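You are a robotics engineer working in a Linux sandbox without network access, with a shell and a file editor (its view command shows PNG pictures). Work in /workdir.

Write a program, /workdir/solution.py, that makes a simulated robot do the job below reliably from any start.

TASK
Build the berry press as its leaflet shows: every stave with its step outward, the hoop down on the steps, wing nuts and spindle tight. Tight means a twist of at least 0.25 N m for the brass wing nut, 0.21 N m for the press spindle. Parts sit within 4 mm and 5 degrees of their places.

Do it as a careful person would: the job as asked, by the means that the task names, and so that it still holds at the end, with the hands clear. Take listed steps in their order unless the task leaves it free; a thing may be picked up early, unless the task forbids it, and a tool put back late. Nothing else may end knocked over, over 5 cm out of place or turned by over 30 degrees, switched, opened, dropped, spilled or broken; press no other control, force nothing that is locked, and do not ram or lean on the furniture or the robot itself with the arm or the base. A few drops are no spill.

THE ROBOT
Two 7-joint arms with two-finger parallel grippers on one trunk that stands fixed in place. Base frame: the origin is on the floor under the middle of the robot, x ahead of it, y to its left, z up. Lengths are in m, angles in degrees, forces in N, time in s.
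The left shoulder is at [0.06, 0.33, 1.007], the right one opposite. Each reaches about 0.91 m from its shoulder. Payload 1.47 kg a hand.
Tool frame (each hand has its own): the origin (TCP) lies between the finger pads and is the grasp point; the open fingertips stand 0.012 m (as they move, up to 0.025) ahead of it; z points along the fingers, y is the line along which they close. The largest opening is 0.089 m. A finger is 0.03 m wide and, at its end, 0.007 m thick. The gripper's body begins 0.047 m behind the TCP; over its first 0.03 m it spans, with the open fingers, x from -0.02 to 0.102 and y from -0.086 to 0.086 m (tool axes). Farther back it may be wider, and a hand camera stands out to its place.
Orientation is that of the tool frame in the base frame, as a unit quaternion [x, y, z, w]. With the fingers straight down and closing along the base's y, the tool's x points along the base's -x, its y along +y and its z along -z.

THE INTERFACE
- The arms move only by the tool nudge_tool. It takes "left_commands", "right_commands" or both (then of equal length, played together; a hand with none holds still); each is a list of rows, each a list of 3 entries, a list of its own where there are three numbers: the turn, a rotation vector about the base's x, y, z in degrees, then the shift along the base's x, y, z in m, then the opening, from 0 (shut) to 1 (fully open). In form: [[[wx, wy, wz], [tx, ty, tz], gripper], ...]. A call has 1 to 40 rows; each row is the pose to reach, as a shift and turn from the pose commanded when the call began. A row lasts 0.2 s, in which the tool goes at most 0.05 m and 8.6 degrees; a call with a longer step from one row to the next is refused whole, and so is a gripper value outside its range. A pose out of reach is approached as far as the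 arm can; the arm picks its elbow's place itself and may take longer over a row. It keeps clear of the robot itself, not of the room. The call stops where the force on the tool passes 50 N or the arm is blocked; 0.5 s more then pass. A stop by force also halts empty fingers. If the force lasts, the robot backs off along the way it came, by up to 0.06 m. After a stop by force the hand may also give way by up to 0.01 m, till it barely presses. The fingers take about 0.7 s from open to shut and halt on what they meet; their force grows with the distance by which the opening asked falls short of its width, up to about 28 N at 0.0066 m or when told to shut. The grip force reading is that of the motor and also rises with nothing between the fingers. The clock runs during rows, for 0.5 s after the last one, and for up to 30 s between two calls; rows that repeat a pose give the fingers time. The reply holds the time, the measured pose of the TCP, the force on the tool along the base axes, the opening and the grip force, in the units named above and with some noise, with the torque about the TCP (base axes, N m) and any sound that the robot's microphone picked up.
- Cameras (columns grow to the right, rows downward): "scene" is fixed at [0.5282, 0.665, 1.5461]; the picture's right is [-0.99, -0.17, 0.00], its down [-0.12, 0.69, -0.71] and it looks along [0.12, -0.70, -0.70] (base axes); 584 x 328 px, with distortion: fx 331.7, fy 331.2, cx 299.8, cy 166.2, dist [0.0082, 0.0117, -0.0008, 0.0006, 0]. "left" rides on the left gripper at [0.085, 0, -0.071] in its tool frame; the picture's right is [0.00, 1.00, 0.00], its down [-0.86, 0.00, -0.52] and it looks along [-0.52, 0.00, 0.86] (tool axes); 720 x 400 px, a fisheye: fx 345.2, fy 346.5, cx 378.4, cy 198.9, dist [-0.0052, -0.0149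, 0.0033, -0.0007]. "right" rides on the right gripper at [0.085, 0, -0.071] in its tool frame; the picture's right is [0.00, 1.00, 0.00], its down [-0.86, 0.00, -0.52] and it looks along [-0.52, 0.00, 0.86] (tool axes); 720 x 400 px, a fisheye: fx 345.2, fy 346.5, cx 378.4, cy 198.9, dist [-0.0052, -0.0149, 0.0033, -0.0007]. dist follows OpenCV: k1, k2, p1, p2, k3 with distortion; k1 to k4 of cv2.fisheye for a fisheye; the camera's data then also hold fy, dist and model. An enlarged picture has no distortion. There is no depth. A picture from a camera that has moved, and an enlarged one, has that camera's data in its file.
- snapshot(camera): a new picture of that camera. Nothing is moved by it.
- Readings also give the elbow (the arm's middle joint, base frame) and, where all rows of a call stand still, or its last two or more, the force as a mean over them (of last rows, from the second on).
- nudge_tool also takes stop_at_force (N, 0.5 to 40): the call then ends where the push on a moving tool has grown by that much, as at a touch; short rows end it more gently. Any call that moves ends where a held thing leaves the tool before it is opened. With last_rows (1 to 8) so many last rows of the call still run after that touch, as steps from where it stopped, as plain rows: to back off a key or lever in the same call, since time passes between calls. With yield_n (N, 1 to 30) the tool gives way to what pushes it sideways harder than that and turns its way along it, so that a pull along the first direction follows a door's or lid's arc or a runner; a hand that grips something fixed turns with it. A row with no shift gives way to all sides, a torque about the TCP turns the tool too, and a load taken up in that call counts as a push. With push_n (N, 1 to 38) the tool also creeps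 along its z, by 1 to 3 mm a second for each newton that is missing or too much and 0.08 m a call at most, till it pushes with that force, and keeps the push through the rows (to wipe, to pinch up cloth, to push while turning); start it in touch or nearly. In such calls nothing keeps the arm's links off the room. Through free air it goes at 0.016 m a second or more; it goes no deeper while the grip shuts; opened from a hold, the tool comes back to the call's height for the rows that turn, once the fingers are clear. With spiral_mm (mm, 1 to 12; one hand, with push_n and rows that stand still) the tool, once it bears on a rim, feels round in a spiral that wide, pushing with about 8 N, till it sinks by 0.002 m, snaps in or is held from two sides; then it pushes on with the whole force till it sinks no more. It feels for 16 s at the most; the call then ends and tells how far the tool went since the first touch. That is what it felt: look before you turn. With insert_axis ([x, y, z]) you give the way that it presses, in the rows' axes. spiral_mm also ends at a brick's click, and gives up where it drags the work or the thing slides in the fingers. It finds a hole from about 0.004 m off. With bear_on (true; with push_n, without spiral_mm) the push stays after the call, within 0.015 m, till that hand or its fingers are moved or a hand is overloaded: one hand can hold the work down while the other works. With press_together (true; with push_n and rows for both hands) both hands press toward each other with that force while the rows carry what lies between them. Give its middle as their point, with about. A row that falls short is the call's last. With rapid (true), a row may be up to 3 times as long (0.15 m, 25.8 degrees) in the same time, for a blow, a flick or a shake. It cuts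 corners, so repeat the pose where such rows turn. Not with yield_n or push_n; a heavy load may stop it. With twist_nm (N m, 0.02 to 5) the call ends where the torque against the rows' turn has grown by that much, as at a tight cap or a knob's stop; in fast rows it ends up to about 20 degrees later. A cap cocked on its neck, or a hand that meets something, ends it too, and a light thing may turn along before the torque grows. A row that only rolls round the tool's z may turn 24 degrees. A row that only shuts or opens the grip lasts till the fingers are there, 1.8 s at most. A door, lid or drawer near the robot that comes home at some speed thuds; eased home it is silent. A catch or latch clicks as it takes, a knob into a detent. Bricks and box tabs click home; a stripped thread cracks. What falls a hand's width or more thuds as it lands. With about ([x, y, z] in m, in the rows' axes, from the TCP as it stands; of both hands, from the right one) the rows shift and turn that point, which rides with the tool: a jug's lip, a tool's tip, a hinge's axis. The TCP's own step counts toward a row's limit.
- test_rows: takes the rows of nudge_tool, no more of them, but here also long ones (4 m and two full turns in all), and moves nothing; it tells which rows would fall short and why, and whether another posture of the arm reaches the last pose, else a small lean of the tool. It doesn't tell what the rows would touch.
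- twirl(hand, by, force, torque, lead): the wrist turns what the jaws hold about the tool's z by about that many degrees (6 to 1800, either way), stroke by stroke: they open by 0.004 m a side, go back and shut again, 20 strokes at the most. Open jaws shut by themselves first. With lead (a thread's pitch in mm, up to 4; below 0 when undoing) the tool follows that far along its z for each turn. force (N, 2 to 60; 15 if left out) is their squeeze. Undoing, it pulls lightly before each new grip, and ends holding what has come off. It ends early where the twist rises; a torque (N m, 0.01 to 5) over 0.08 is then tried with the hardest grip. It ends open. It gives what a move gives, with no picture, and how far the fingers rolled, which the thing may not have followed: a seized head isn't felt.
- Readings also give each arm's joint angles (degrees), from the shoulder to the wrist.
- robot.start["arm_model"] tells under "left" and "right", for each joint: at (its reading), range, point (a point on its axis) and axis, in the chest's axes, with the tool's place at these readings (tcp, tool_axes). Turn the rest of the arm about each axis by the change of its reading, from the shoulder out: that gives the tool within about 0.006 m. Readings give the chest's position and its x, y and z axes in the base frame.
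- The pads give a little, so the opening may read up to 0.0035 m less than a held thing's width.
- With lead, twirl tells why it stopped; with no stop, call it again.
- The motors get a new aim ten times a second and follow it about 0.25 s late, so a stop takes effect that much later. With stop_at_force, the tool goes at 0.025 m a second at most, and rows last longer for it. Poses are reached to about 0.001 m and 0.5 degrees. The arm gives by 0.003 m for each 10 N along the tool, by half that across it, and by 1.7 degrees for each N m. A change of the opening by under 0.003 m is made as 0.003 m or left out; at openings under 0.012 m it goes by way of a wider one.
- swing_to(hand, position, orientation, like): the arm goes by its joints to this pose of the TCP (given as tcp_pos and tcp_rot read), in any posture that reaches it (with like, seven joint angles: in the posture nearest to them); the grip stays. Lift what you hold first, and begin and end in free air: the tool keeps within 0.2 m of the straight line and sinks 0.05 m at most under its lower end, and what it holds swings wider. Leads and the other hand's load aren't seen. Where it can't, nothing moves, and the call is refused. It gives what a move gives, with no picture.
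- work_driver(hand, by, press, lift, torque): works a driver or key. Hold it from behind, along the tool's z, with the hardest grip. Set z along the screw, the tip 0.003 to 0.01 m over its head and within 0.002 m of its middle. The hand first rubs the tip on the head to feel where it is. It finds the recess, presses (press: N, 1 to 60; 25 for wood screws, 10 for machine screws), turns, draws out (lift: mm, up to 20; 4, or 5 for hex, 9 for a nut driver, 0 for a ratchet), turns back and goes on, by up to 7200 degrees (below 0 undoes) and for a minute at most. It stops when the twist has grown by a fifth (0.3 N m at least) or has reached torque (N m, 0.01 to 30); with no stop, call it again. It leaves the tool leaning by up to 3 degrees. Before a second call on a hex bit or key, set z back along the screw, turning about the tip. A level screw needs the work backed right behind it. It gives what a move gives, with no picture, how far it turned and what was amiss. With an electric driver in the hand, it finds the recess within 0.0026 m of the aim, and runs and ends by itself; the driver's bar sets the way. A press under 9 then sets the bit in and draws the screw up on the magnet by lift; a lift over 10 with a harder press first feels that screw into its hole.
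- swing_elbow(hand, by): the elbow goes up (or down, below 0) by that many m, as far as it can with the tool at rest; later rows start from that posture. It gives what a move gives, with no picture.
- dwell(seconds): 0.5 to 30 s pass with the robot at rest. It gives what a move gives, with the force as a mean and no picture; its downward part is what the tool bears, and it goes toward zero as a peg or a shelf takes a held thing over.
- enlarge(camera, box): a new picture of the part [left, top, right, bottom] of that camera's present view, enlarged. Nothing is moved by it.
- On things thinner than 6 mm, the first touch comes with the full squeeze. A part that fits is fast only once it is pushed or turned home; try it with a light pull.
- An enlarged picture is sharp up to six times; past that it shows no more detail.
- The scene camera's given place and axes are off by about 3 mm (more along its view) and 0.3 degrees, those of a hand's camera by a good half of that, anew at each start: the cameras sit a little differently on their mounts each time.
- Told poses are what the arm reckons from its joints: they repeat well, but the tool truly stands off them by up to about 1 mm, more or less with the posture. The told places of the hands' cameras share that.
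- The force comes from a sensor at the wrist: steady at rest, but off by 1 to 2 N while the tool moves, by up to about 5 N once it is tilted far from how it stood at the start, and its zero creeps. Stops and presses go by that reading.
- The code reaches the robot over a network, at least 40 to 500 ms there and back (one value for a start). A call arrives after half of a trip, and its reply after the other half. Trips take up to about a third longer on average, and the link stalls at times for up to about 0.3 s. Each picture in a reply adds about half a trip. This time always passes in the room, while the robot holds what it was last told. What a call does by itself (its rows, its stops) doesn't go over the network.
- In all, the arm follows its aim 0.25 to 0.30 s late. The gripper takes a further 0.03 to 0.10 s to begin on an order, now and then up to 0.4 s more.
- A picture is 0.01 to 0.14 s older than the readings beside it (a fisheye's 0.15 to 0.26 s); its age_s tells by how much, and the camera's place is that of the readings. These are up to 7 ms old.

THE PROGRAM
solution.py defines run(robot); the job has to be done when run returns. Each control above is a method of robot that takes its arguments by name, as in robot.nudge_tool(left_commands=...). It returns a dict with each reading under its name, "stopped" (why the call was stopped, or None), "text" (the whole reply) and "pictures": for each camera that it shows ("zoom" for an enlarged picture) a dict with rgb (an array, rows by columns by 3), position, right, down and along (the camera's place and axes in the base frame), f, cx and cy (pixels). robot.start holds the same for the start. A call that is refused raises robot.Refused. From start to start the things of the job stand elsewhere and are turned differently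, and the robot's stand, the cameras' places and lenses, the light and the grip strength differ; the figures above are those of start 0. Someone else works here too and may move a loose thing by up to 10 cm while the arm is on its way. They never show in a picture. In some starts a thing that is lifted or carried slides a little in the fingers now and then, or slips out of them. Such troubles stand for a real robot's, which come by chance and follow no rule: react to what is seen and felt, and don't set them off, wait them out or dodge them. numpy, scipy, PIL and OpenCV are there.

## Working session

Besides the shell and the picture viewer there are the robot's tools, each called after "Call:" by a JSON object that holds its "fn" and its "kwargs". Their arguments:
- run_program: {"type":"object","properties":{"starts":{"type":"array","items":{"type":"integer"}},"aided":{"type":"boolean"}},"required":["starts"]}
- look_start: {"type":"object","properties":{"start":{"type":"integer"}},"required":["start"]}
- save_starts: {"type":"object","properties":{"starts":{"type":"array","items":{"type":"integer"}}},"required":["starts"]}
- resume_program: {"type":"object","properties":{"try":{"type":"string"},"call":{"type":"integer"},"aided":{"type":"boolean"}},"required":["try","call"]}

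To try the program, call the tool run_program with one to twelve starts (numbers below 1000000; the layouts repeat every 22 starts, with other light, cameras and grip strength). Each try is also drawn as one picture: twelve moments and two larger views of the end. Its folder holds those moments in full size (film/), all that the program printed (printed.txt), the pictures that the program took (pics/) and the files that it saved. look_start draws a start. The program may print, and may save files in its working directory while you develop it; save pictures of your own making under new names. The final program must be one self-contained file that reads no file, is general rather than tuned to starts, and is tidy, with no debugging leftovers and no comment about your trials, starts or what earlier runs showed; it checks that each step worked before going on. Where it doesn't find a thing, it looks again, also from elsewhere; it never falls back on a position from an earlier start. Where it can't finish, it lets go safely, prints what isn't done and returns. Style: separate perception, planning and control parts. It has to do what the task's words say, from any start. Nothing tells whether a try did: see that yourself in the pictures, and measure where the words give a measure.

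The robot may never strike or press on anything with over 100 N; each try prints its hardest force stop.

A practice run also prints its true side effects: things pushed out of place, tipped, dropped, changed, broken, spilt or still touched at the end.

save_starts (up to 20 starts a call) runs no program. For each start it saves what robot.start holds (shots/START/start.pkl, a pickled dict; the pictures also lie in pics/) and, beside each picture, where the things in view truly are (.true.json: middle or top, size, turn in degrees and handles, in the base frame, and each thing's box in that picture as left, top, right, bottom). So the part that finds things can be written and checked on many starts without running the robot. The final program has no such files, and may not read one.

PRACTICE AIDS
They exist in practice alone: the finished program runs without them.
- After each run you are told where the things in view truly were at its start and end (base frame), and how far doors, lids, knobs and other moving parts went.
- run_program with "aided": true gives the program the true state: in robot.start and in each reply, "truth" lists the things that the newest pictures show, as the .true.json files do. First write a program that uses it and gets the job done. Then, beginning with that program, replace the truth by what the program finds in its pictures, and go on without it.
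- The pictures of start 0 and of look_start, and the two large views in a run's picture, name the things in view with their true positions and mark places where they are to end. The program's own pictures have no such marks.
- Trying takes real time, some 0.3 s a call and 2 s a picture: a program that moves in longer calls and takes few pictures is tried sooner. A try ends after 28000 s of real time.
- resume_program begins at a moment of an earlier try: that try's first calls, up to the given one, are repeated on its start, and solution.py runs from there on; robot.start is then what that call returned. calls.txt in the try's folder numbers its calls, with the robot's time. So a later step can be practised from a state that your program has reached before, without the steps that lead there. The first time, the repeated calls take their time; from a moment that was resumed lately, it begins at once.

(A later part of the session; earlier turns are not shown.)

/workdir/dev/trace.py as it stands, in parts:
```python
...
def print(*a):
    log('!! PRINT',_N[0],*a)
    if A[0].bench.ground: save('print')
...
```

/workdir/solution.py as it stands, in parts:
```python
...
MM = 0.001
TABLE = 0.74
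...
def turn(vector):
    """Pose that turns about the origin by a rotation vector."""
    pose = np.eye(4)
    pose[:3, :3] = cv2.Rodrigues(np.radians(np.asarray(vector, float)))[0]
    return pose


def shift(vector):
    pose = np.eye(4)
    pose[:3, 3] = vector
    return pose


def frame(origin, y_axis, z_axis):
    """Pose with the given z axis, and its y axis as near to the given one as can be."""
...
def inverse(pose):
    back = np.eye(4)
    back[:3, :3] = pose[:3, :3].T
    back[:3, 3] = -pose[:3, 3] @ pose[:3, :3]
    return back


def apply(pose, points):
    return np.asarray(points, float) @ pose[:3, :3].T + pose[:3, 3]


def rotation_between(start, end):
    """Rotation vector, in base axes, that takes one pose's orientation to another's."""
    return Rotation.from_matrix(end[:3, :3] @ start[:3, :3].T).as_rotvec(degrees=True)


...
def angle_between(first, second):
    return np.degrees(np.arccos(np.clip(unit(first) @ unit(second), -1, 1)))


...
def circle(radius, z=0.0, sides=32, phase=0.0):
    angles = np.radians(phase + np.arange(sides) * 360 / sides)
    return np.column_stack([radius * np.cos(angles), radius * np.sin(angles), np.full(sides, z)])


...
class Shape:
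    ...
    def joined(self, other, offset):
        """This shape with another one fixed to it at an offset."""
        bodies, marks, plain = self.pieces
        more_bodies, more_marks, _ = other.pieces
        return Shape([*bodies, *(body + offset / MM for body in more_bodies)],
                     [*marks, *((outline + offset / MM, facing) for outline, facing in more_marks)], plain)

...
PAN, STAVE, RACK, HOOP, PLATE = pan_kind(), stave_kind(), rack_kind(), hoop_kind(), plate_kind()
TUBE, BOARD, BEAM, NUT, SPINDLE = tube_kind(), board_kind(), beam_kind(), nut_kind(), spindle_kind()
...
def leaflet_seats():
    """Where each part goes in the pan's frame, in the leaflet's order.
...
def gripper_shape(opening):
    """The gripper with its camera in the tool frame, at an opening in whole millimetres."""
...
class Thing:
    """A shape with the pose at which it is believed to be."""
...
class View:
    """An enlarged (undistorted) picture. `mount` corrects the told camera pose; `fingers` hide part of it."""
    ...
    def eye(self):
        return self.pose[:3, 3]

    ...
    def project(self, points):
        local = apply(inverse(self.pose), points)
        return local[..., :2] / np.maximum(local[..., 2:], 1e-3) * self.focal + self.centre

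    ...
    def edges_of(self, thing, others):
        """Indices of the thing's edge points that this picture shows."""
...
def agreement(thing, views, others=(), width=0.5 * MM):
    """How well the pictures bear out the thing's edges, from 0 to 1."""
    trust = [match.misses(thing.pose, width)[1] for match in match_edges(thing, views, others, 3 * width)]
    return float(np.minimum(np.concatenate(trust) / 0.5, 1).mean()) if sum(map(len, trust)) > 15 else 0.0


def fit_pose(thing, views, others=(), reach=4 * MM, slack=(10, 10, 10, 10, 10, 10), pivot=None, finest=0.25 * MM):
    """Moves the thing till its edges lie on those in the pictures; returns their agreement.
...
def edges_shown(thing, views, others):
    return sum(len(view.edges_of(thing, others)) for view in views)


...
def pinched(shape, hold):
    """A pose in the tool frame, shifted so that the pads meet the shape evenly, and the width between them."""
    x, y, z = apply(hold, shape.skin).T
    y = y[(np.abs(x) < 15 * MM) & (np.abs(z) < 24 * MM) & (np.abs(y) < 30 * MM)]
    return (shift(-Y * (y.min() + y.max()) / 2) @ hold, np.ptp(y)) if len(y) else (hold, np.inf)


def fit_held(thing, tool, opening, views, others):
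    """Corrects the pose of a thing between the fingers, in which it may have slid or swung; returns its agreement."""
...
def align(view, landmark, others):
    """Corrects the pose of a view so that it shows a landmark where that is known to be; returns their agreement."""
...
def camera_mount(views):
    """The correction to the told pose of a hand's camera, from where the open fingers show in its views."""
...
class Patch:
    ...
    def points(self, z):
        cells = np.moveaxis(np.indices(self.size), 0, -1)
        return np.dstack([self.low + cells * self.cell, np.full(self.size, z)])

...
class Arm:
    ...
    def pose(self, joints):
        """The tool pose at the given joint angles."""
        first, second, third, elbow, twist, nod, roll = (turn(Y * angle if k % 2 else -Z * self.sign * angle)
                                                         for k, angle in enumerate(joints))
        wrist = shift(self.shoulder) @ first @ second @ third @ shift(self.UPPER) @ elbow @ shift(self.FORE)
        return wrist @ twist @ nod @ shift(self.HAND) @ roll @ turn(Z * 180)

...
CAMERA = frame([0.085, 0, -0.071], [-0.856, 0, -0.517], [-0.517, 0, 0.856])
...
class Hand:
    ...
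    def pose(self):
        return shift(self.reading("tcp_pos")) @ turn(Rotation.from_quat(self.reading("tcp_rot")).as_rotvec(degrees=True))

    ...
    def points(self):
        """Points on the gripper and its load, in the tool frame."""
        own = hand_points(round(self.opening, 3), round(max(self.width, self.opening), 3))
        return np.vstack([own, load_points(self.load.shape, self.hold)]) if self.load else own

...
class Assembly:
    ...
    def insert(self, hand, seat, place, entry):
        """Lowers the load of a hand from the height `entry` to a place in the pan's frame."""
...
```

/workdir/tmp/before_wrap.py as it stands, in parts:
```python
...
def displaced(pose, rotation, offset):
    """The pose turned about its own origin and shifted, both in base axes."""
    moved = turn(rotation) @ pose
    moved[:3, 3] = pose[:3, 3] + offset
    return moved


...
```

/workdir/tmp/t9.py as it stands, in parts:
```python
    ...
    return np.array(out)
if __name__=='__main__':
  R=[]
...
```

View /workdir/tmp/m.png

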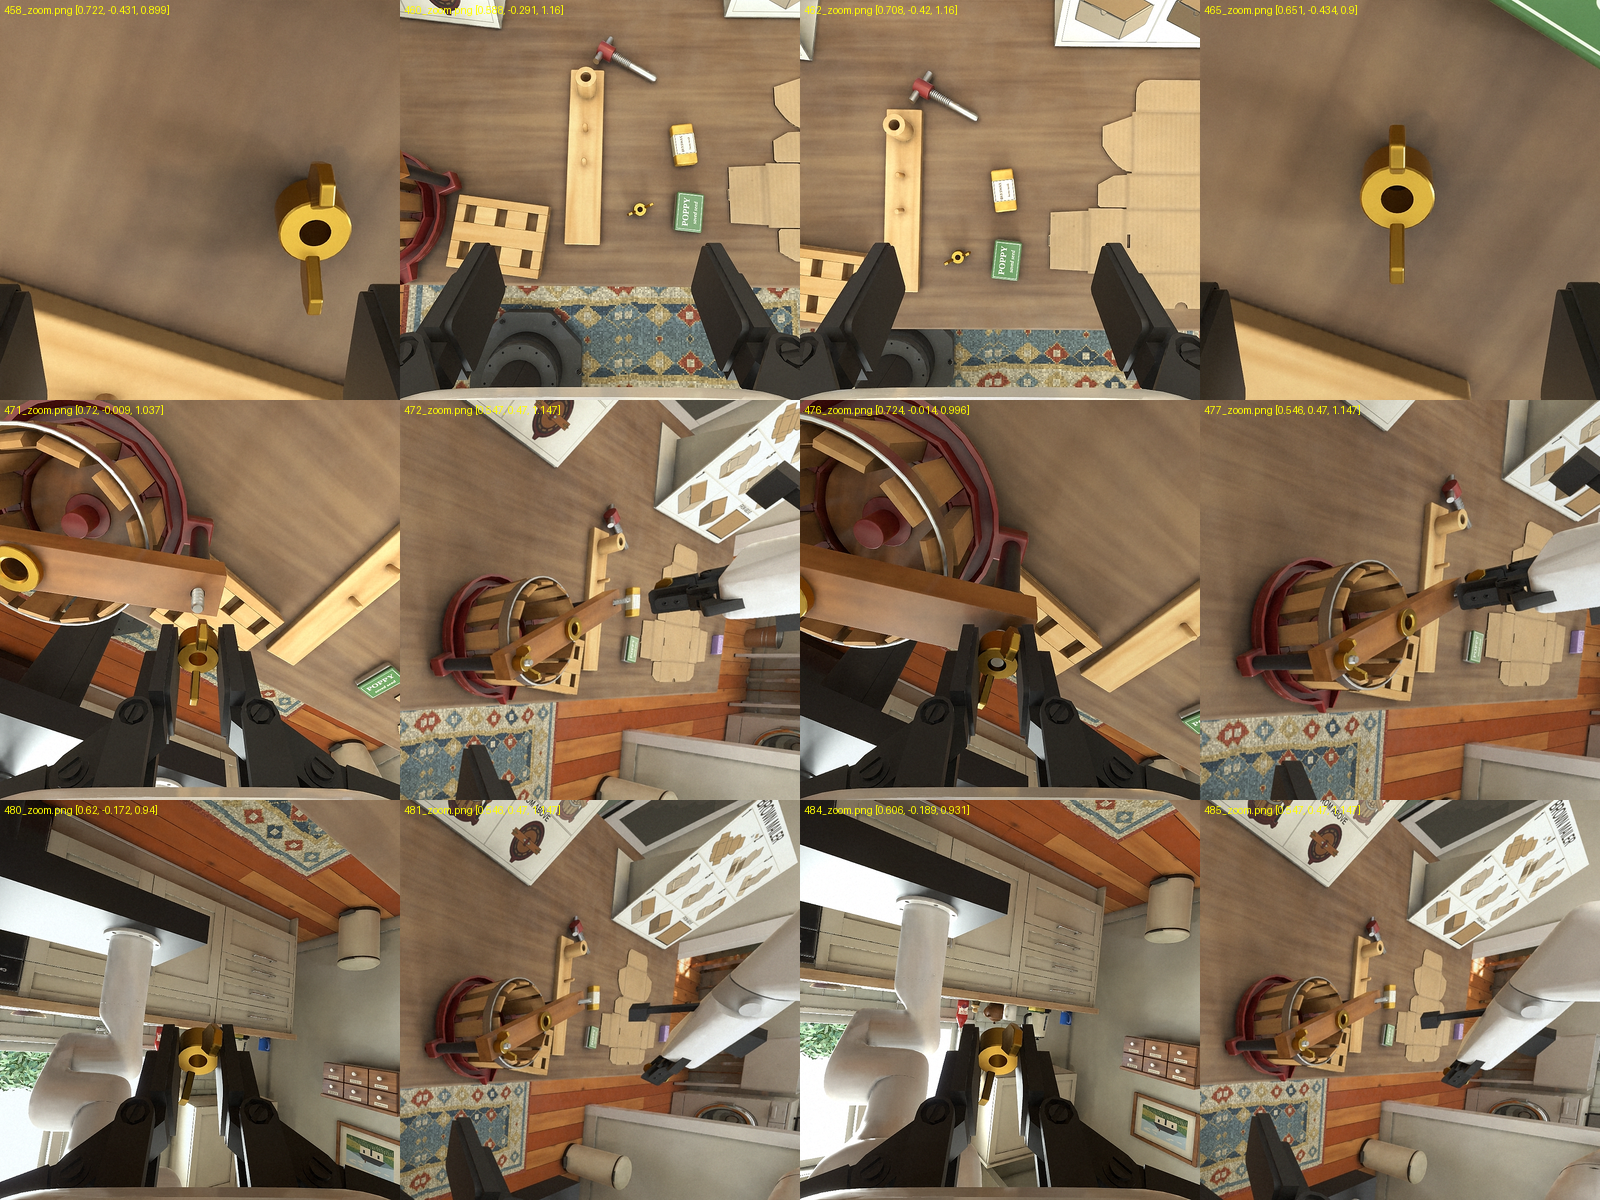

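```bash
cd /workdir && cat dev/trace.py; grep -n "def fit_held" -A42 src/30_perception.py
```

```text
import pickle,time,traceback,os,builtins
def _f(a,n=1): return ' '.join('%.*f'%(n,x) for x in np.ravel(a))
def _p(p): return '(%s y%.1f t%.1f)'%(_f(p[:3,3]*1000),heading(p[:3,0]),min(angle_between(p[:3,2],Z),angle_between(p[:3,2],-Z)))
_N=[0,0,0]; _T0=time.time(); _LOG=open('log.txt','w'); A=[None]
def log(*a): builtins.print(*a,file=_LOG,flush=True)
def print(*a):
    log('!! PRINT',_N[0],*a)
    if A[0].bench.ground: save('print')
_call=Hand.call
def call(self,control,**a):
    old=self.readings.get('truth'); r=_call(self,control,**a); _N[0]+=1
    if control=='enlarge' and _N[2]: self.readings['truth']=(old or [])+(r.get('truth') or [])
    _N[2]=control=='enlarge'
    o={k:v for k,v in a.items() if 'commands' not in k and k not in('hand','camera','position','orientation','like','insert_axis')}
    n=len(a.get(self.side+'_commands',[])); E=''
    if n and not r['stopped'] and set(o)<={'stop_at_force'}:
        w,t,_=a[self.side+'_commands'][-1]; e=(self.pose-displaced(self.aim,w,t))[:3,3]*1000
        if norm(e)>2: E='e '+_f(e)
        if norm(e)>3.5 and norm(self.reading('ft_force'))<6: E+=' SHORT J '+_f(self.reading('joint angles'),0)
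    if control=='enlarge': log('#%d look'%_N[0],self.side[0],a['box'])
    else: log('#%d t%.0f'%(_N[0],r['t']),control[:5],self.side[0],n,o or '',_p(self.pose),'F',_f(self.reading('ft_force')),'M',_f(self.reading('moment'),2),'w%.1f'%(self.reading('opening')*1000),'j7 %.0f'%self.reading('joint angles')[6],E+(' TANGLED '+_f(self.reading('joint angles'),0))*bool(self.tangled),(r['stopped'] or '').split('): ')[-1][:45])
    txt=' | '.join(l for l in r['text'].split('\n') if l.strip() and not l.startswith(('left_','right_','chest','t:','stopped in','truth')) and 'joints allow' not in l and 'mean' not in l)
    if txt and control!='enlarge': log('   TEXT',txt[:400])
    return r
Hand.call=call
def overlay(view,things,others):
    im=view.rgb[:,:,::-1].copy()
    for t in things:
        for u in view.project(apply(t.pose,t.shape.points[view.edges_of(t,others)])): cv2.circle(im,tuple(np.round(u*16).astype(int)),14,(0,255,0),-1,cv2.LINE_AA,4)
    return im
def truth_of(t):
    tr=[x for x in A[0].bench.hands[0].readings.get('truth') or [] if t.kind.name in x['name']]
    if not tr: return ''
    x=min(tr,key=lambda x:norm(t.middle-x['centre']))
    return 'TRUTH d '+_f((t.middle-x['centre'])*1000)+' dyaw %.1f tilt %s'%(wrapped(heading(t.pose[:3,0])-x.get('yaw',0),t.kind.period or 1e-3),x.get('tilt'))
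def traced(f,name,which,view):
    def g(*a,**k):
        t=which(a); before=t.pose; r=f(*a,**k); v=view(a)
        if _N[1]: return r
        log('   ',name,t.kind.name,_p(t.pose),'moved',_f((t.middle-apply(before,t.shape.middle))*1000),'rot',_f(rotation_between(before,t.pose)),'score %.2f'%r,_f([agreement(t,[w],A[0].bench.things) for w in v],2)*(len(v)>1),truth_of(t))
        cv2.imwrite('o%03d_%s.jpg'%(_N[0],name),np.hstack([overlay(w,[t]+[A[0].bench.pan]*(k>0),A[0].bench.things) for k,w in enumerate(v)]),[1,80]); return r
    return g
refit=traced(refit,'refit',lambda a:a[0],lambda a:a[1]); fit_held=traced(fit_held,'held',lambda a:a[0],lambda a:a[3]); fit_seated=traced(fit_seated,'seated',lambda a:a[0],lambda a:a[3])
Bench.register=traced(Bench.register,'register',lambda a:a[0].pan,lambda a:[a[1]])
_align=align
def align(v,t,o):
    b=v.pose; r=_align(v,t,o); log('    align pan moved',_f((apply(b@inverse(v.pose),t.middle)-t.middle)*1000),'rot',_f(rotation_between(v.pose,b),2),'score %.2f'%r); return r
_track=track
def track(search,movable,things,wanted):
    old={t:t.middle for t in movable}; _N[1]=1; r=_track(search,movable,things,wanted); _N[1]=0
    for t in movable:
        if t is wanted or norm(t.middle-old[t])>.004: log('    TRACK',t.kind.name,'*'*(t is wanted),_p(t.pose),'moved',_f((t.middle-old[t])*1000),'like %.2f'%t.likeness,truth_of(t))
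    cv2.imwrite('o%03d_track.jpg'%_N[0],np.hstack([overlay(v,movable,things) for v in search.views[:2]]),[1,80]); return r
KINDS={k.name:k for k in (PAN,STAVE,RACK,HOOP,PLATE,TUBE,BOARD,BEAM,NUT,SPINDLE)}
def save(tag=''):
    b=A[0].bench
    pickle.dump(([(t.kind.name,t.pose,t in b.built) for t in b.things],b.ground.inland.astype(np.float16),b.ground.heights.astype(np.float32),[(h.mount,h.width,b.things.index(h.load) if h.load else None,h.hold) for h in b.hands]),open('s%03d.pkl'%_N[0],'wb'))
    if tag!='print': log('== SAVE',_N[0],tag,'real %.0f cpu %.0f'%(time.time()-_T0,time.process_time()))
def restore(b,blob,n):
    import base64,zlib
    th,inl,h,hs=pickle.loads(zlib.decompress(base64.b85decode(blob))); b.ground=Ground.__new__(Ground); b.ground.inland,b.ground.heights=inl.astype(float),h
    b.things=[Thing(KINDS[k],p) for k,p,_ in th]; b.built={t:inverse(th[0][1])@t.pose for t,x in zip(b.things,th) if x[2]}
    for hand,(m,w,l,ho) in zip(b.hands,hs): hand.mount,hand.width,hand.load,hand.hold=m,w,None if l is None else b.things[l],ho
    _N[0]=n
    if not b.loose(BEAM): b.pan.shape=PAN.shape.joined(BEAM.shape,Z*.129)
_persist=Handler.persist
def persist(self,step,*a):
    if step.__name__=='lift_beam':
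        save('survey'); log('FOUND',[(t.kind.name,_p(t.pose),round(t.likeness,2)) for t in self.bench.things if t.kind is not STAVE],'staves',_f([t.likeness for t in self.bench.loose(STAVE)],2))
    if 'STATE' in globals() and self.bench.built and not a: return
    _persist(self,step,*a); save(step.__name__+' '+(a[0].name if a else ''))
Handler.persist=persist
_init=Assembly.__init__
def init(self,robot):
    _init(self,robot); A[0]=self
    if 'STATE' in globals(): self.bench.take_stock=lambda:restore(self.bench,*STATE)
    if 'FIRST' in globals(): del self.seats[:FIRST]
Assembly.__init__=init
_run=run
def run(robot):
    try: _run(robot)
    except Exception: log('!! '+traceback.format_exc())
    builtins.print(' '*3000)
def _todo(names):
    i0=Assembly.__init__
    def i1(self,robot):
        i0(self,robot); self.seats[:]=[s for n in names for s in self.seats if s.name==n]
    Assembly.__init__=i1; Assembly.nearness=lambda s,x:0
290:def fit_held(thing, tool, opening, views, others):
291-    """Corrects the pose of a thing between the fingers, in which it may have slid or swung; returns its agreement."""
292-    pads, hold = shift(Z * 0.015), inverse(tool) @ thing.pose
293-    score = fit_pose(thing, views, others, 3 * MM, (0.5, 0.3, 2, 0.3, 1, 0.3), tool @ pads)
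294-    if min(agreement(thing, [view], others) for view in views) > 0.75:
295-        return score
296-    slides = [length * unit(-tool[2, :3] * [1, 0, 1]) + X * aside for length, aside, _ in box(range(-6, 34, 3), (-4, 0, 4), [0]) * MM]
297-    swings = [*(Y * angle for angle in (0, -70, -50, -30, -18, -10, -4, 4, 10, 18, 30, 50, 70)), X * 6, X * -6]
298-    holds = [pinched(thing.shape, pads @ turn(swing) @ shift(slide) @ inverse(pads) @ hold) for slide in slides for swing in swings]
299-    poses = [thing.pose, *(tool @ hold for hold, width in holds if abs(width - opening) < 6.5 * MM)]
300-    moved = thing.at(thing.pose)
301-    rival = best_fit(moved, poses, views, [other for other in others if other is not thing], (3, 2, 3, 3, 5, 1), tool @ pads)
302-    if rival > score + 0.05:
303-        thing.pose, score = moved.pose, rival
304-    return shake(thing, views, others, 0.12) if score < 0.75 and len(views) > 1 else score
305-
306-
307-def fit_seated(thing, place, leeway, views, others):
308-    """Finds a thing that has settled in its place or up to `leeway` above it, maybe turned; returns its agreement."""
309-    base = frame(place[:3, 3], thing.pose[:3, 1], Z)
310-    yaws = range(0, 180, 12) if thing.kind in THREADS else [0]
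311-    poses = [lifted(base, height) @ turn(Z * yaw) for height in np.arange(0, leeway, 4 * MM) for yaw in yaws]
312-    if thing.kind is HOOP:
313-        poses += [lifted(base, 1.3 * MM * lean) @ turn(bearing(angle) * lean) for lean in (4, 8) for angle in range(0, 360, 45)]
314-    lean = 0.4 if thing.kind in THREADS else 1
315-    return best_fit(thing, poses, views, others, (0.6, 0.6, 2, lean, lean, 6), place)
316-
317-
318-def align(view, landmark, others):
319-    """Corrects the pose of a view so that it shows a landmark where that is known to be; returns their agreement."""
320-    seen = landmark.at(landmark.pose)
321-    poses = [shift(view.pose[:3, :3] @ offset) @ landmark.pose for offset in box((-3, 0, 3), (-3, 0, 3), [0]) * MM]
322-    score = best_fit(seen, poses, [view], [other for other in others if other is not landmark], (3, 3, 0.5, 0.1, 0.1, 0.2),
323-                     frame(landmark.middle, view.pose[:3, 1], view.pose[:3, 2]))
324-    view.pose = landmark.pose @ inverse(seen.pose) @ view.pose
325-    return score
326-
327-
328-def camera_mount(views):
329-    """The correction to the told pose of a hand's camera, from where the open fingers show in its views."""
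330-    told = inverse(views[0].fingers[0].pose) @ views[0].told
331-    views = [copy.copy(view) for view in views]
332-    for view in views:
```

```bash
cd /workdir && sed -n 1,290p src/30_perception.py; cat runs/035_start275/pics/476_zoom.json
```

```text
# ======================================================================================================================
# Perception
# ======================================================================================================================

class Thing:
    """A shape with the pose at which it is believed to be."""

    def __init__(self, kind, pose, shape=None):
        self.kind, self.pose, self.shape = kind, pose, shape or kind.shape
        self.likeness = 0.0

    def at(self, pose):
        return Thing(self.kind, pose, self.shape)

    def move_to(self, pose):
        """Takes on a pose; a round thing keeps its roll."""
        self.pose = pose if self.kind.period else frame(pose[:3, 3], self.pose[:3, 1], pose[:3, 2])

    @property
    def middle(self):
        return apply(self.pose, self.shape.middle)


class View:
    """An enlarged (undistorted) picture. `mount` corrects the told camera pose; `fingers` hide part of it."""

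    def __init__(self, picture, mount, fingers=()):
        self.rgb = picture["rgb"]
        self.told = frame(picture["position"], picture["down"], picture["along"])
        self.pose = self.told @ mount
        self.focal = picture["f"]
        self.centre = np.array([picture["cx"], picture["cy"]]) - 0.5
        self.fingers = list(fingers)
        smooth = cv2.GaussianBlur(self.rgb.astype(np.float32), (0, 0), 0.8)
        self.tone = np.log(smooth + 0.25 * smooth.mean() + 1)

    @property
    def eye(self):
        return self.pose[:3, 3]

    def clear(self):
        """1 where the picture is not taken up by the fingers, else 0."""
        return self.beside(self.fingers, 4)

    def beside(self, things, margin):
        """1 where the picture is more than `margin` pixels away from the things, else 0."""
        mask = np.ones(self.rgb.shape[:2], np.uint8)
        for thing in things:
            for solid in thing.shape.solids:
                corners = apply(thing.pose, solid.corners)
                if ((corners - self.eye) @ self.pose[:3, 2]).min() > 10 * MM:
                    cv2.fillConvexPoly(mask, cv2.convexHull(self.project(corners).astype(np.int32)), 0)
        return cv2.erode(mask, None, iterations=margin)

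    def hues(self):
        """Logarithmic lightness against the whole picture, and redness and yellowness against the grey fingers."""
        red, green, blue = cv2.split(np.log(cv2.blur(self.rgb, (3, 3)).astype(np.float32) + 8))
        light, redness, yellowness = (red + green) / 2, red - green, green - blue
        grey = cv2.dilate(self.clear, None, iterations=14) == 0
        return light - np.median(light[self.clear > 0]), redness - np.median(redness[grey]), yellowness - np.median(yellowness[grey])

    def colours(self):
        """For each colour of the kit, how much each pixel looks like it, in per cent."""
        light, redness, yellowness = self.hues()
        brass = ramp(yellowness - redness, 0.25, 0.45) * ramp(redness, -0.22, -0.14)
        shares = {"red": ramp(redness - yellowness, 0.06, 0.2), "brass": brass,
                  "wood": ramp(yellowness, 0.08, 0.16) * ramp(redness + yellowness, 0.24, 0.34) * (1 - brass) * ramp(light, -0.9, -0.5),
                  "pale": ramp(light, 0.12, 0.28) * ramp(yellowness, 0.1, 0.18),
                  "steel": ramp(np.abs(redness + 0.05) + np.abs(yellowness + 0.04), 0.29, 0.15) * ramp(light, -0.6, -0.1),
                  "black": ramp(light, -0.1, -0.45) * ramp(np.abs(redness - yellowness), 0.3, 0.15)}
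        return {colour: (100 * share).astype(np.uint8) for colour, share in shares.items()}

    def project(self, points):
        local = apply(inverse(self.pose), points)
        return local[..., :2] / np.maximum(local[..., 2:], 1e-3) * self.focal + self.centre

    def covers(self, pixels, border=4):
        return ((pixels >= border) & (pixels < np.array(self.rgb.shape[1::-1]) - border)).all(-1)

    def hidden(self, points, things, margin=0.7 * MM):
        hidden = np.zeros(len(points), bool)
        middles, radii = np.reshape([thing.middle for thing in things], (-1, 3)), np.array([thing.shape.radius for thing in things])
        for thing in itertools.compress(things, in_line(middles, radii + margin, points, self.eye).any(1)):
            back = inverse(thing.pose)
            hidden |= thing.shape.hides(apply(back, points), apply(back, self.eye), margin)
        return hidden

    def edges_of(self, thing, others):
        """Indices of the thing's edge points that this picture shows."""
        index = thing.shape.outline(apply(inverse(thing.pose), self.eye))
        points = apply(thing.pose, thing.shape.points[index])
        end_on = np.abs((unit(points - self.eye) * (thing.shape.tangents[index] @ thing.pose[:3, :3].T)).sum(1)) > 0.985
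        others = [other for other in [*others, *self.fingers] if other is not thing]
        return index[self.covers(self.project(points)) & ~end_on & ~self.hidden(points, others)]


def sample_image(image, pixels):
    pixels = pixels.astype(np.float32)
    return cv2.remap(image, pixels[..., 0], pixels[..., 1], cv2.INTER_LINEAR, borderMode=cv2.BORDER_REPLICATE)


class EdgeMatch:
    """For each visible edge point of a thing, the strongest picture edges within reach across it."""

    CHOICES = 4
    FAINTEST = 0.022

    def __init__(self, view, thing, others, reach):
        self.view = view
        index = view.edges_of(thing, others)
        self.points = thing.shape.points[index]
        if not len(index):
            return
        points = apply(thing.pose, self.points)
        pixels = view.project(points)
        along = unit(view.project(points + MM * thing.shape.tangents[index] @ thing.pose[:3, :3].T) - pixels)
        self.across = along[:, ::-1] * [1, -1]
        self.scale = view.focal / max(50 * MM, np.median((points - view.eye) @ view.pose[:3, 2]))
        half = int(max(3, reach * self.scale)) + 2
        offsets = np.arange(-half, half + 1.0)
        line = pixels[:, None] + offsets[:, None] * self.across[:, None]
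        profile = np.mean([sample_image(view.tone, line + step * along[:, None]) for step in (-3, -1.5, 0, 1.5, 3)], 0)
        slope = norm(profile[:, 2:] - profile[:, :-2], axis=2) / 2
        before, here, after = slope[:, :-2], slope[:, 1:-1], slope[:, 2:]
        peak = np.where((here > before) & (here >= after) & (here > self.FAINTEST), here, 0)
        place = offsets[2:-2] + 0.5 * (before - after) / np.minimum(before - 2 * here + after, -1e-9)
        best = np.argsort(-peak, axis=1)[:, :self.CHOICES]
        peak = np.take_along_axis(peak, best, 1)
        self.strength = peak / (peak + 0.08)
        self.places = np.where(peak > 0, np.take_along_axis(place, best, 1), 0) + (pixels * self.across).sum(1)[:, None]

    def misses(self, pose, width):
        """Signed distance from each point to its likeliest edge, and how far that edge can be trusted."""
        here = (self.view.project(apply(pose, self.points)) * self.across).sum(1)
        miss = (self.places - here[:, None]) / self.scale
        trust = self.strength * np.exp(-0.5 * (miss / max(width, 0.7 / self.scale)) ** 2)
        best = np.arange(len(miss)), trust.argmax(1)
        return miss[best], trust[best]

    def gradient(self, pose):
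        """The points in the base frame, and the direction in which moving each lessens its miss."""
        points = apply(pose, self.points)
        local = apply(inverse(self.view.pose), points)
        sideways = np.column_stack([self.across, -(self.across * local[:, :2]).sum(1) / local[:, 2]])
        return points, sideways * (self.view.focal / self.scale / local[:, 2:]) @ self.view.pose[:3, :3].T


def match_edges(thing, views, others, reach):
    matches = [EdgeMatch(view, thing, others, reach) for view in views]
    return [match for match in matches if len(match.points)]


def agreement(thing, views, others=(), width=0.5 * MM):
    """How well the pictures bear out the thing's edges, from 0 to 1."""
    trust = [match.misses(thing.pose, width)[1] for match in match_edges(thing, views, others, 3 * width)]
    return float(np.minimum(np.concatenate(trust) / 0.5, 1).mean()) if sum(map(len, trust)) > 15 else 0.0


def fit_pose(thing, views, others=(), reach=4 * MM, slack=(10, 10, 10, 10, 10, 10), pivot=None, finest=0.25 * MM):
    """Moves the thing till its edges lie on those in the pictures; returns their agreement.

    `slack` tells how far it may be off: in millimetres along, then in degrees about, the axes of the pivot.
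    """
    pivot = shift(thing.middle) if pivot is None else pivot
    start = inverse(pivot) @ thing.pose
    stiffness = np.diag(1 / np.concatenate([np.array(slack[:3]) * MM, np.radians(slack[3:])]) ** 2)
    change = np.zeros(6)
    width = reach / 2
    while True:
        matches = match_edges(thing, views, others, 2.5 * width)
        for _ in range(6):
            curvature, pull = stiffness.copy(), -stiffness @ change
            for match in matches:
                miss, trust = match.misses(thing.pose, width)
                points, gradient = match.gradient(thing.pose)
                lever = np.cross(points - apply(pivot, change[:3]), gradient)
                jacobian = np.hstack([gradient @ pivot[:3, :3], lever @ pivot[:3, :3]])
                weighted = jacobian.T * trust / (4 * width) ** 2
                curvature += weighted @ jacobian
                pull += weighted @ miss
            change += np.linalg.solve(curvature, pull)
            thing.pose = pivot @ shift(change[:3]) @ turn(np.degrees(change[3:])) @ start
        if width <= finest * 1.01:
            return agreement(thing, views, others)
        width = max(finest, width / 2)


def best_fit(thing, poses, views, others, slack, pivot=None):
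    """Fits the thing from the most promising of many poses; returns its agreement with the pictures."""
    others = [other for other in others if other is not thing]
    trials = sorted(map(thing.at, poses), key=lambda trial: -agreement(trial, views, others, 1.5 * MM))[:4]
    scores = [fit_pose(trial, views, others, 4 * MM, slack, pivot) for trial in trials]
    thing.pose = trials[np.argmax(scores)].pose
    return max(scores)


def edges_shown(thing, views, others):
    return sum(len(view.edges_of(thing, others)) for view in views)


def sunk(thing, others):
    """How deep a thing would reach into the table or into the other things; below 0, how far it would be from them."""
    points = apply(thing.pose, np.vstack([thing.shape.corners, thing.shape.skin[::10]]))
    near = [other for other in others if other is not thing and norm(other.middle - thing.middle) < other.shape.radius + thing.shape.radius]
    return max([TABLE - points[:, 2].min(), *(-other.shape.distance(apply(inverse(other.pose), points)).min() for other in near)])


def plausibility(thing, others):
    """From 1 for a thing that has room where it is, to 0 for one that is deep inside something else."""
    return ramp(sunk(thing, others), 14 * MM, 2 * MM)


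def floats(thing, others, gap=2 * MM):
    return sunk(thing, others) < -gap


def shake(thing, views, others, gain):
    """Frees a fit that is stuck near the true pose, if fitting anew from all around it gains enough; returns the agreement."""
    def merit(trial):
        return agreement(trial, views, others) * min(1, edges_shown(trial, views, others) / least) * plausibility(trial, others)

    others, chance = [other for other in others if other is not thing], np.random.default_rng(0)
    best, least = thing, 0.8 * edges_shown(thing, views, others) + 1
    for spread in (1, 0.5, 0, 1, 0.5):
        nudged = [displaced(best.pose, chance.normal(0, 6 * spread, 3), chance.normal(0, 3 * MM * spread, 3)) for _ in range(60)]
        rival = thing.at(best.pose)
        best_fit(rival, nudged if spread else [best.pose @ turn(Z * roll) for roll in range(-90, 90, 10)],
                 views, others, (3, 3, 3, 5, 5, 5))
        best = max(best, rival, key=merit)
    if merit(best) > merit(thing) + gain:
        thing.move_to(best.pose)
    return agreement(thing, views, others)


def tell_ends(stave, views, others, margin):
    """Turns a stave round, or end for end, if its step and its foot show that way by a margin of edge points."""
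    def evidence(way):
        return (fit_pose(way, views, others, 2 * MM, [1] * 6) - 0.5) * edges_shown(way, views, others)

    others, middle = [other for other in others if other is not stave], shift(stave.shape.middle)
    ways = [stave.at(stave.pose @ middle @ turn(axis * 180) @ inverse(middle)) for axis in (Z * 0, X, Y, Z)]
    best = np.argmax(list(map(evidence, ways)) + np.array([margin, 0, 0, 0]))
    if best:
        stave.pose = ways[best].pose


def refit(thing, views, others):
    """Corrects the pose of a thing at rest; returns its agreement with the pictures."""
    pose = lifted(thing.pose, max(0, TABLE - apply(thing.pose, thing.shape.corners)[:, 2].min()))
    rolls = np.arange(-12, 13, 4) if thing.kind.period else np.zeros(1)
    if is_upright(pose):
        score = best_fit(thing, [pose @ turn(Z * roll) for roll in rolls], views, others, (4, 4, 0.5, 0.2, 0.2, 4))
        score = settle(thing, views, others) if floats(thing, others) else score
        return shake(thing, views, others, 0.15) if 0.4 < score < 0.75 and thing.kind in SMALL_PARTS else score
    pitched = [displaced(pose, pitch * np.cross(Z, pose[:3, 2]), 0) for pitch in (0, -4, 4)]
    best_fit(thing, [pose @ turn(2 * Z * roll) for pose in pitched for roll in rolls], views, others, (4, 4, 1.5, 5, 5, 5))
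    shake(thing, views, others, 0.05)
    if thing.kind is STAVE:
        tell_ends(thing, views, others, 0)
    return settle(thing, views, others)


def settle(thing, views, others):
    """Lays a thing on the table or the board in one of its rests, if that fits about as well; returns its agreement."""
    score, pivot, poses = agreement(thing, views, others), shift(thing.middle), []
    laid, others = thing.at(thing.pose), [other for other in others if other is not thing]
    sight, foot = min((view.eye - thing.middle for view in views), key=norm), [[*thing.middle[:2], TABLE + BOARD_TOP / 2]]
    top = TABLE + BOARD_TOP * any(other.kind is BOARD and other.shape.contains(apply(inverse(other.pose), foot)) for other in others)
    for rest, twin in itertools.product(thing.kind.rests, thing.kind.twins):
        up = thing.pose[:3, :3] @ (rest @ twin)[2, :3]
        pose = pivot @ turn(unit(np.cross(up, Z)) * angle_between(up, Z)) @ inverse(pivot) @ thing.pose
        gap = apply(pose, thing.shape.corners)[:, 2].min() - top
        if up[2] > 0.6 and abs(gap) < 12 * MM:
            poses += [shift(-sight / sight[2] * gap) @ pose, lifted(pose, -gap)]
    rival = best_fit(laid, poses, views, others, (4, 4, 0.1, 0.1, 0.1, 4)) if poses else 0
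    if rival * plausibility(laid, others) ** 2 > 0.85 * score * plausibility(thing, others) ** 2:
        thing.move_to(laid.pose)
    return max(score, rival)


def pinched(shape, hold):
    """A pose in the tool frame, shifted so that the pads meet the shape evenly, and the width between them."""
    x, y, z = apply(hold, shape.skin).T
    y = y[(np.abs(x) < 15 * MM) & (np.abs(z) < 24 * MM) & (np.abs(y) < 30 * MM)]
    return (shift(-Y * (y.min() + y.max()) / 2) @ hold, np.ptp(y)) if len(y) else (hold, np.inf)


def fit_held(thing, tool, opening, views, others):
{"position": [0.7236, -0.0138, 0.9955], "right": [0.57, -0.8184, -0.0735], "down": [-0.6754, -0.5175, 0.5255], "along": [-0.468, -0.2498, -0.8477], "f": 467.8, "cx": 360.9, "cy": 357.2, "age_s": 0.195}
```

```bash
cd /workdir && cat > dev/r275.py <<'E'
import sys,json; sys.path.insert(0,'.')
from solution import *
from PIL import Image
R='runs/035_start275/pics/'
def view(n):
    j=json.load(open(R+f'{n}_zoom.json')); j['rgb']=np.array(Image.open(R+f'{n}_zoom.png').convert('RGB'))
    return View({k:(np.array(v) if isinstance(v,list) else v) for k,v in j.items()},np.eye(4))
def ov(view,things,others):
    im=view.rgb[:,:,::-1].copy()
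    for t in things:
        for u in view.project(apply(t.pose,t.shape.points[view.edges_of(t,others)])): cv2.circle(im,tuple(np.round(u*16).astype(int)),10,(0,255,0),-1,cv2.LINE_AA,4)
    return im
def with_hand(v,opening):
    tool=v.told@inverse(CAMERA); v.fingers=[Thing(None,tool,gripper_shape(opening))]; return tool
cal=[view(460),view(462)]
for v in cal: with_hand(v,89)
mount=camera_mount(cal)
pan=Thing(PAN,shift([.6055,.0443,TABLE])@turn(Z*-68.3),PAN.shape.joined(BEAM.shape,Z*.129))
things=[pan]+[Thing(s.kind,pan.pose@s.pose) for s in leaflet_seats()[:16]]
def pair(a,b):
    v,w=view(a),view(b); tool=with_hand(v,19); v.pose=v.told@mount; w.fingers=list(v.fingers)
    s=fit_pose(pan,[v],things[1:],4*MM,(4,4,.5,.05,.05,.7)); al=align(w,pan,things); print('pan',round(s,2),round(al,2))
    return tool,[v,w]
if __name__=='__main__':
    ims=[]
    hold=None
    for a,b in ((471,472),(476,477),(480,481),(484,485)):
        tool,vs=pair(a,b)
        if hold is None:
            nut=Thing(NUT,frame(apply(pan.pose,[.112,0,.151+.02+.025]),tool[:3,1],Z)); hold=inverse(tool)@nut.pose
        nut=Thing(NUT,tool@hold); before=nut.pose
        s=fit_held(nut,tool,.0185,vs,things); hold=inverse(tool)@nut.pose
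        print(a,round(s,2),[round(agreement(nut,[v],things),2) for v in vs],edges_shown(nut,vs,things),'moved',np.round((nut.pose-before)[:3,3]*1e3,1),'rot',np.round(rotation_between(before,nut.pose),1),'tilt',angle_between(nut.pose[:3,2],Z),'in pan',np.round(apply(inverse(pan.pose),nut.pose[:3,3])*1e3,1),'width',pinched(NUT.shape,hold)[1])
        c=vs[0].project(nut.middle).astype(int); c2=vs[1].project(nut.middle).astype(int)
        ims.append(np.vstack([cv2.resize(ov(v,[nut],things)[q[1]-100:q[1]+100,q[0]-100:q[0]+100],(400,400)) for v,q in zip(vs,(c,c2))]))
    cv2.imwrite('tmp/m.png',np.hstack(ims))
E
OMP_NUM_THREADS=1 python dev/r275.py
```

```text
pan 0.85 0.71
471 0.8 [0.76, 0.91] 188 moved [-0.1 -1.3 -0. ] rot [-4.3 -4.3 -0.4] tilt 6.037790511441977 in pan [113.2  -0.6 196. ] width 0.02037589191272486
pan 0.87 0.74
476 0.83 [0.93, 0.59] 173 moved [ 0.2 -0.3  2.9] rot [  2.4  -1.4 -21.4] tilt 2.8674785307742185 in pan [111.6   1.4 158.5] width 0.020688935551365698
pan 0.0 0.69
480 0.81 [0.91, 0.54] 178 moved [ 3.4  2.  -2.1] rot [ 0.1  0.9 -0.6] tilt 47.911954123655434 in pan [ 230.6 -191.4  201.1] width 0.02072613250139748
pan 0.0 0.71
484 0.82 [0.81, 0.83] 168 moved [-0.6 -0.2 -0.7] rot [-0.   0.2  0. ] tilt 54.18825049869544 in pan [ 241.3 -211.1  205.2] width 0.020535078097459566
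```

```bash
cd /workdir && cat > dev/r275b.py <<'E'
import sys; sys.path.insert(0,'dev')
from r275 import *
import time
rng=np.random.default_rng(int(sys.argv[1]))
P=[pair(a,b) for a,b in ((471,472),(476,477),(480,481))]
for k in range(int(sys.argv[2])):
    tool=P[0][0]
    nut=Thing(NUT,displaced(frame(apply(pan.pose,[.112,0,.151+.02+.025]),tool[:3,1],Z),rng.normal(0,1.5,3),rng.normal(0,.0006,3))); hold=h0=inverse(tool)@nut.pose
    out=[]; t0=time.time()
    for tool,vs in P[k%2:]:
        nut=Thing(NUT,tool@hold); before=nut.pose
        s=fit_held(nut,tool,.0185,vs,things,*([h0] if fit_held.__code__.co_argcount>5 else [])); hold=inverse(tool)@nut.pose
        out.append('%.2f %s n%d d%s r%s'%(s,[round(agreement(nut,[v],things),2) for v in vs],edges_shown(nut,vs,things),np.round((hold-h0)[:3,3]*1e3),np.round(rotation_between(h0,hold))))
    print(' | '.join(out),'%.0fs'%(time.time()-t0),flush=True)
E
(OMP_NUM_THREADS=1 python dev/r275b.py 0 14 > tmp/a.txt &  OMP_NUM_THREADS=1 python dev/r275b.py 1 14 > tmp/b.txt; wait); cat tmp/a.txt tmp/b.txt
```

```text
pan 0.85 0.71
pan 0.87 0.74
pan 0.0 0.69
0.76 [0.72, 0.88] n189 d[ 2. -1.  0.] r[-6.  1.  1.] | 0.83 [0.93, 0.59] n172 d[ 2. -1. -3.] r[-5.  4. 23.] | 0.81 [0.91, 0.54] n178 d[ 6. -0. -4.] r[-4.  3. 23.] 3s
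0.72 [0.74, 0.6] n106 d[11. -6. -3.] r[ 0. 51. -6.] | 0.64 [0.65, 0.58] n157 d[17. -1. -3.] r[ 2. 57. -5.] 3s
0.78 [0.75, 0.85] n189 d[ 1. -1.  1.] r[5. 2. 0.] | 0.89 [0.93, 0.8] n163 d[ 1. -0. -2.] r[-2.  5. 20.] | 0.81 [0.91, 0.53] n177 d[ 6.  0. -5.] r[-1.  6. 20.] 3s
0.83 [0.94, 0.59] n172 d[ 1. -1. -3.] r[-6.  5. 22.] | 0.81 [0.91, 0.54] n178 d[ 5. -1. -4.] r[-5.  4. 22.] 3s
0.95 [0.97, 0.89] n192 d[ 1. -0.  1.] r[-3. -1.  4.] | 0.83 [0.93, 0.59] n172 d[ 2. -0. -3.] r[-6.  3. 21.] | 0.81 [0.91, 0.54] n178 d[ 6.  0. -4.] r[-5.  2. 21.] 4s
0.82 [0.84, 0.79] n168 d[ 1.  0. -0.] r[-3.  7. 20.] | 0.72 [0.84, 0.4] n166 d[-1. -1.  2.] r[ 3.  3. 21.] 3s
0.95 [0.97, 0.9] n191 d[ 0. -2.  2.] r[-1.  0.  7.] | 0.83 [0.93, 0.59] n172 d[ 1. -1. -2.] r[-4.  5. 23.] | 0.81 [0.91, 0.54] n178 d[ 5. -1. -4.] r[-3.  4. 23.] 5s
0.62 [0.62, 0.62] n87 d[ 8. -0. -1.] r[ 1. 48.  0.] | 0.68 [0.7, 0.59] n164 d[17.  1. -2.] r[-0. 58. -0.] 3s
0.95 [0.97, 0.9] n191 d[ 1. -0.  1.] r[-5.  0.  6.] | 0.83 [0.93, 0.59] n172 d[ 2.  0. -2.] r[-8.  4. 23.] | 0.81 [0.91, 0.54] n178 d[ 6.  1. -4.] r[-7.  3. 22.] 5s
0.83 [0.93, 0.59] n172 d[ 2. -1. -3.] r[-4.  6. 22.] | 0.81 [0.91, 0.52] n178 d[ 6. -1. -5.] r[-3.  5. 22.] 3s
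0.95 [0.97, 0.9] n191 d[ 1. -0.  1.] r[-1. -1.  8.] | 0.83 [0.94, 0.59] n172 d[ 2.  0. -3.] r[-3.  3. 24.] | 0.81 [0.91, 0.54] n178 d[ 6.  0. -5.] r[-2.  3. 24.] 5s
0.56 [0.58, 0.48] n98 d[ 9. -1. -1.] r[ 0. 49.  0.] | 0.67 [0.7, 0.59] n164 d[18.  0. -3.] r[-0. 59. -0.] 3s
0.95 [0.97, 0.9] n191 d[ 1. -0.  2.] r[-3. -2.  8.] | 0.83 [0.93, 0.59] n172 d[ 3. -0. -2.] r[-5.  2. 25.] | 0.81 [0.91, 0.54] n178 d[ 7.  0. -4.] r[-4.  2. 25.] 5s
0.83 [0.93, 0.59] n173 d[ 2. -0. -3.] r[-7.  6. 22.] | 0.81 [0.91, 0.52] n178 d[ 6.  0. -5.] r[-6.  6. 22.] 3s
pan 0.85 0.71
pan 0.87 0.74
pan 0.0 0.69
0.80 [0.76, 0.9] n189 d[2. 0. 0.] r[-6.  2.  1.] | 0.83 [0.93, 0.59] n172 d[ 2.  1. -3.] r[-6.  5. 22.] | 0.81 [0.91, 0.54] n178 d[ 6.  1. -4.] r[-5.  4. 22.] 3s
0.57 [0.56, 0.61] n92 d[ 9. -0. -1.] r[-0. 51. -0.] | 0.63 [0.68, 0.52] n134 d[15.  0. -2.] r[-5. 54. -2.] 3s
0.81 [0.76, 0.92] n193 d[ 1. -2.  0.] r[-2.  1. -0.] | 0.82 [0.83, 0.82] n168 d[ 1.  0. -1.] r[-4.  7. 20.] | 0.73 [0.85, 0.4] n168 d[-1. -1.  2.] r[ 3.  3. 21.] 4s
0.83 [0.93, 0.59] n173 d[ 1.  1. -2.] r[-4.  5. 22.] | 0.81 [0.91, 0.54] n178 d[ 6.  1. -4.] r[-3.  4. 22.] 3s
0.81 [0.77, 0.91] n190 d[ 2. -0.  0.] r[-0.  1.  0.] | 0.83 [0.93, 0.59] n173 d[ 2.  0. -3.] r[ 0.  5. 21.] | 0.81 [0.91, 0.54] n178 d[ 6.  0. -4.] r[ 1.  4. 21.] 3s
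0.83 [0.94, 0.59] n172 d[ 0. -1. -2.] r[-6.  1. 22.] | 0.81 [0.91, 0.54] n178 d[ 5. -0. -4.] r[-5. -0. 21.] 3s
0.79 [0.75, 0.9] n192 d[ 2. -1. -0.] r[-5. -0.  1.] | 0.62 [0.63, 0.59] n100 d[11. -1. -3.] r[-5. 49.  3.] | 0.65 [0.75, 0.44] n138 d[16. -1. -3.] r[-5. 53.  3.] 4s
0.59 [0.66, 0.49] n145 d[12. -0. -2.] r[-0. 34.  0.] | 0.67 [0.68, 0.63] n145 d[20. -1. -9.] r[ 1. 66.  1.] 3s
0.80 [0.76, 0.91] n190 d[ 2. -0. -0.] r[-6.  2.  1.] | 0.83 [0.93, 0.59] n172 d[ 2.  0. -3.] r[-6.  4. 22.] | 0.81 [0.91, 0.54] n178 d[ 6.  1. -5.] r[-5.  4. 22.] 4s
0.89 [0.93, 0.8] n164 d[ 1. -1. -2.] r[-5.  1. 23.] | 0.80 [0.91, 0.52] n177 d[ 6. -0. -5.] r[-3.  2. 23.] 3s
0.81 [0.77, 0.89] n189 d[ 2. -0. -0.] r[-6.  1. -0.] | 0.83 [0.93, 0.59] n173 d[ 2.  0. -3.] r[-5.  4. 20.] | 0.81 [0.91, 0.54] n178 d[ 6.  1. -5.] r[-4.  3. 20.] 4s
0.83 [0.94, 0.59] n172 d[ 1.  0. -3.] r[-6.  4. 19.] | 0.81 [0.91, 0.52] n178 d[ 5.  1. -5.] r[-5.  4. 19.] 3s
0.80 [0.77, 0.89] n189 d[ 1. -1. -1.] r[-6.  3.  1.] | 0.83 [0.93, 0.59] n173 d[ 1. -1. -4.] r[-5.  6. 22.] | 0.81 [0.91, 0.54] n178 d[ 5. -0. -5.] r[-4.  5. 22.] 4s
0.83 [0.93, 0.59] n173 d[ 2. -1. -3.] r[-4.  4. 23.] | 0.81 [0.91, 0.53] n178 d[ 6. -1. -5.] r[-3.  3. 23.] 3s
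```

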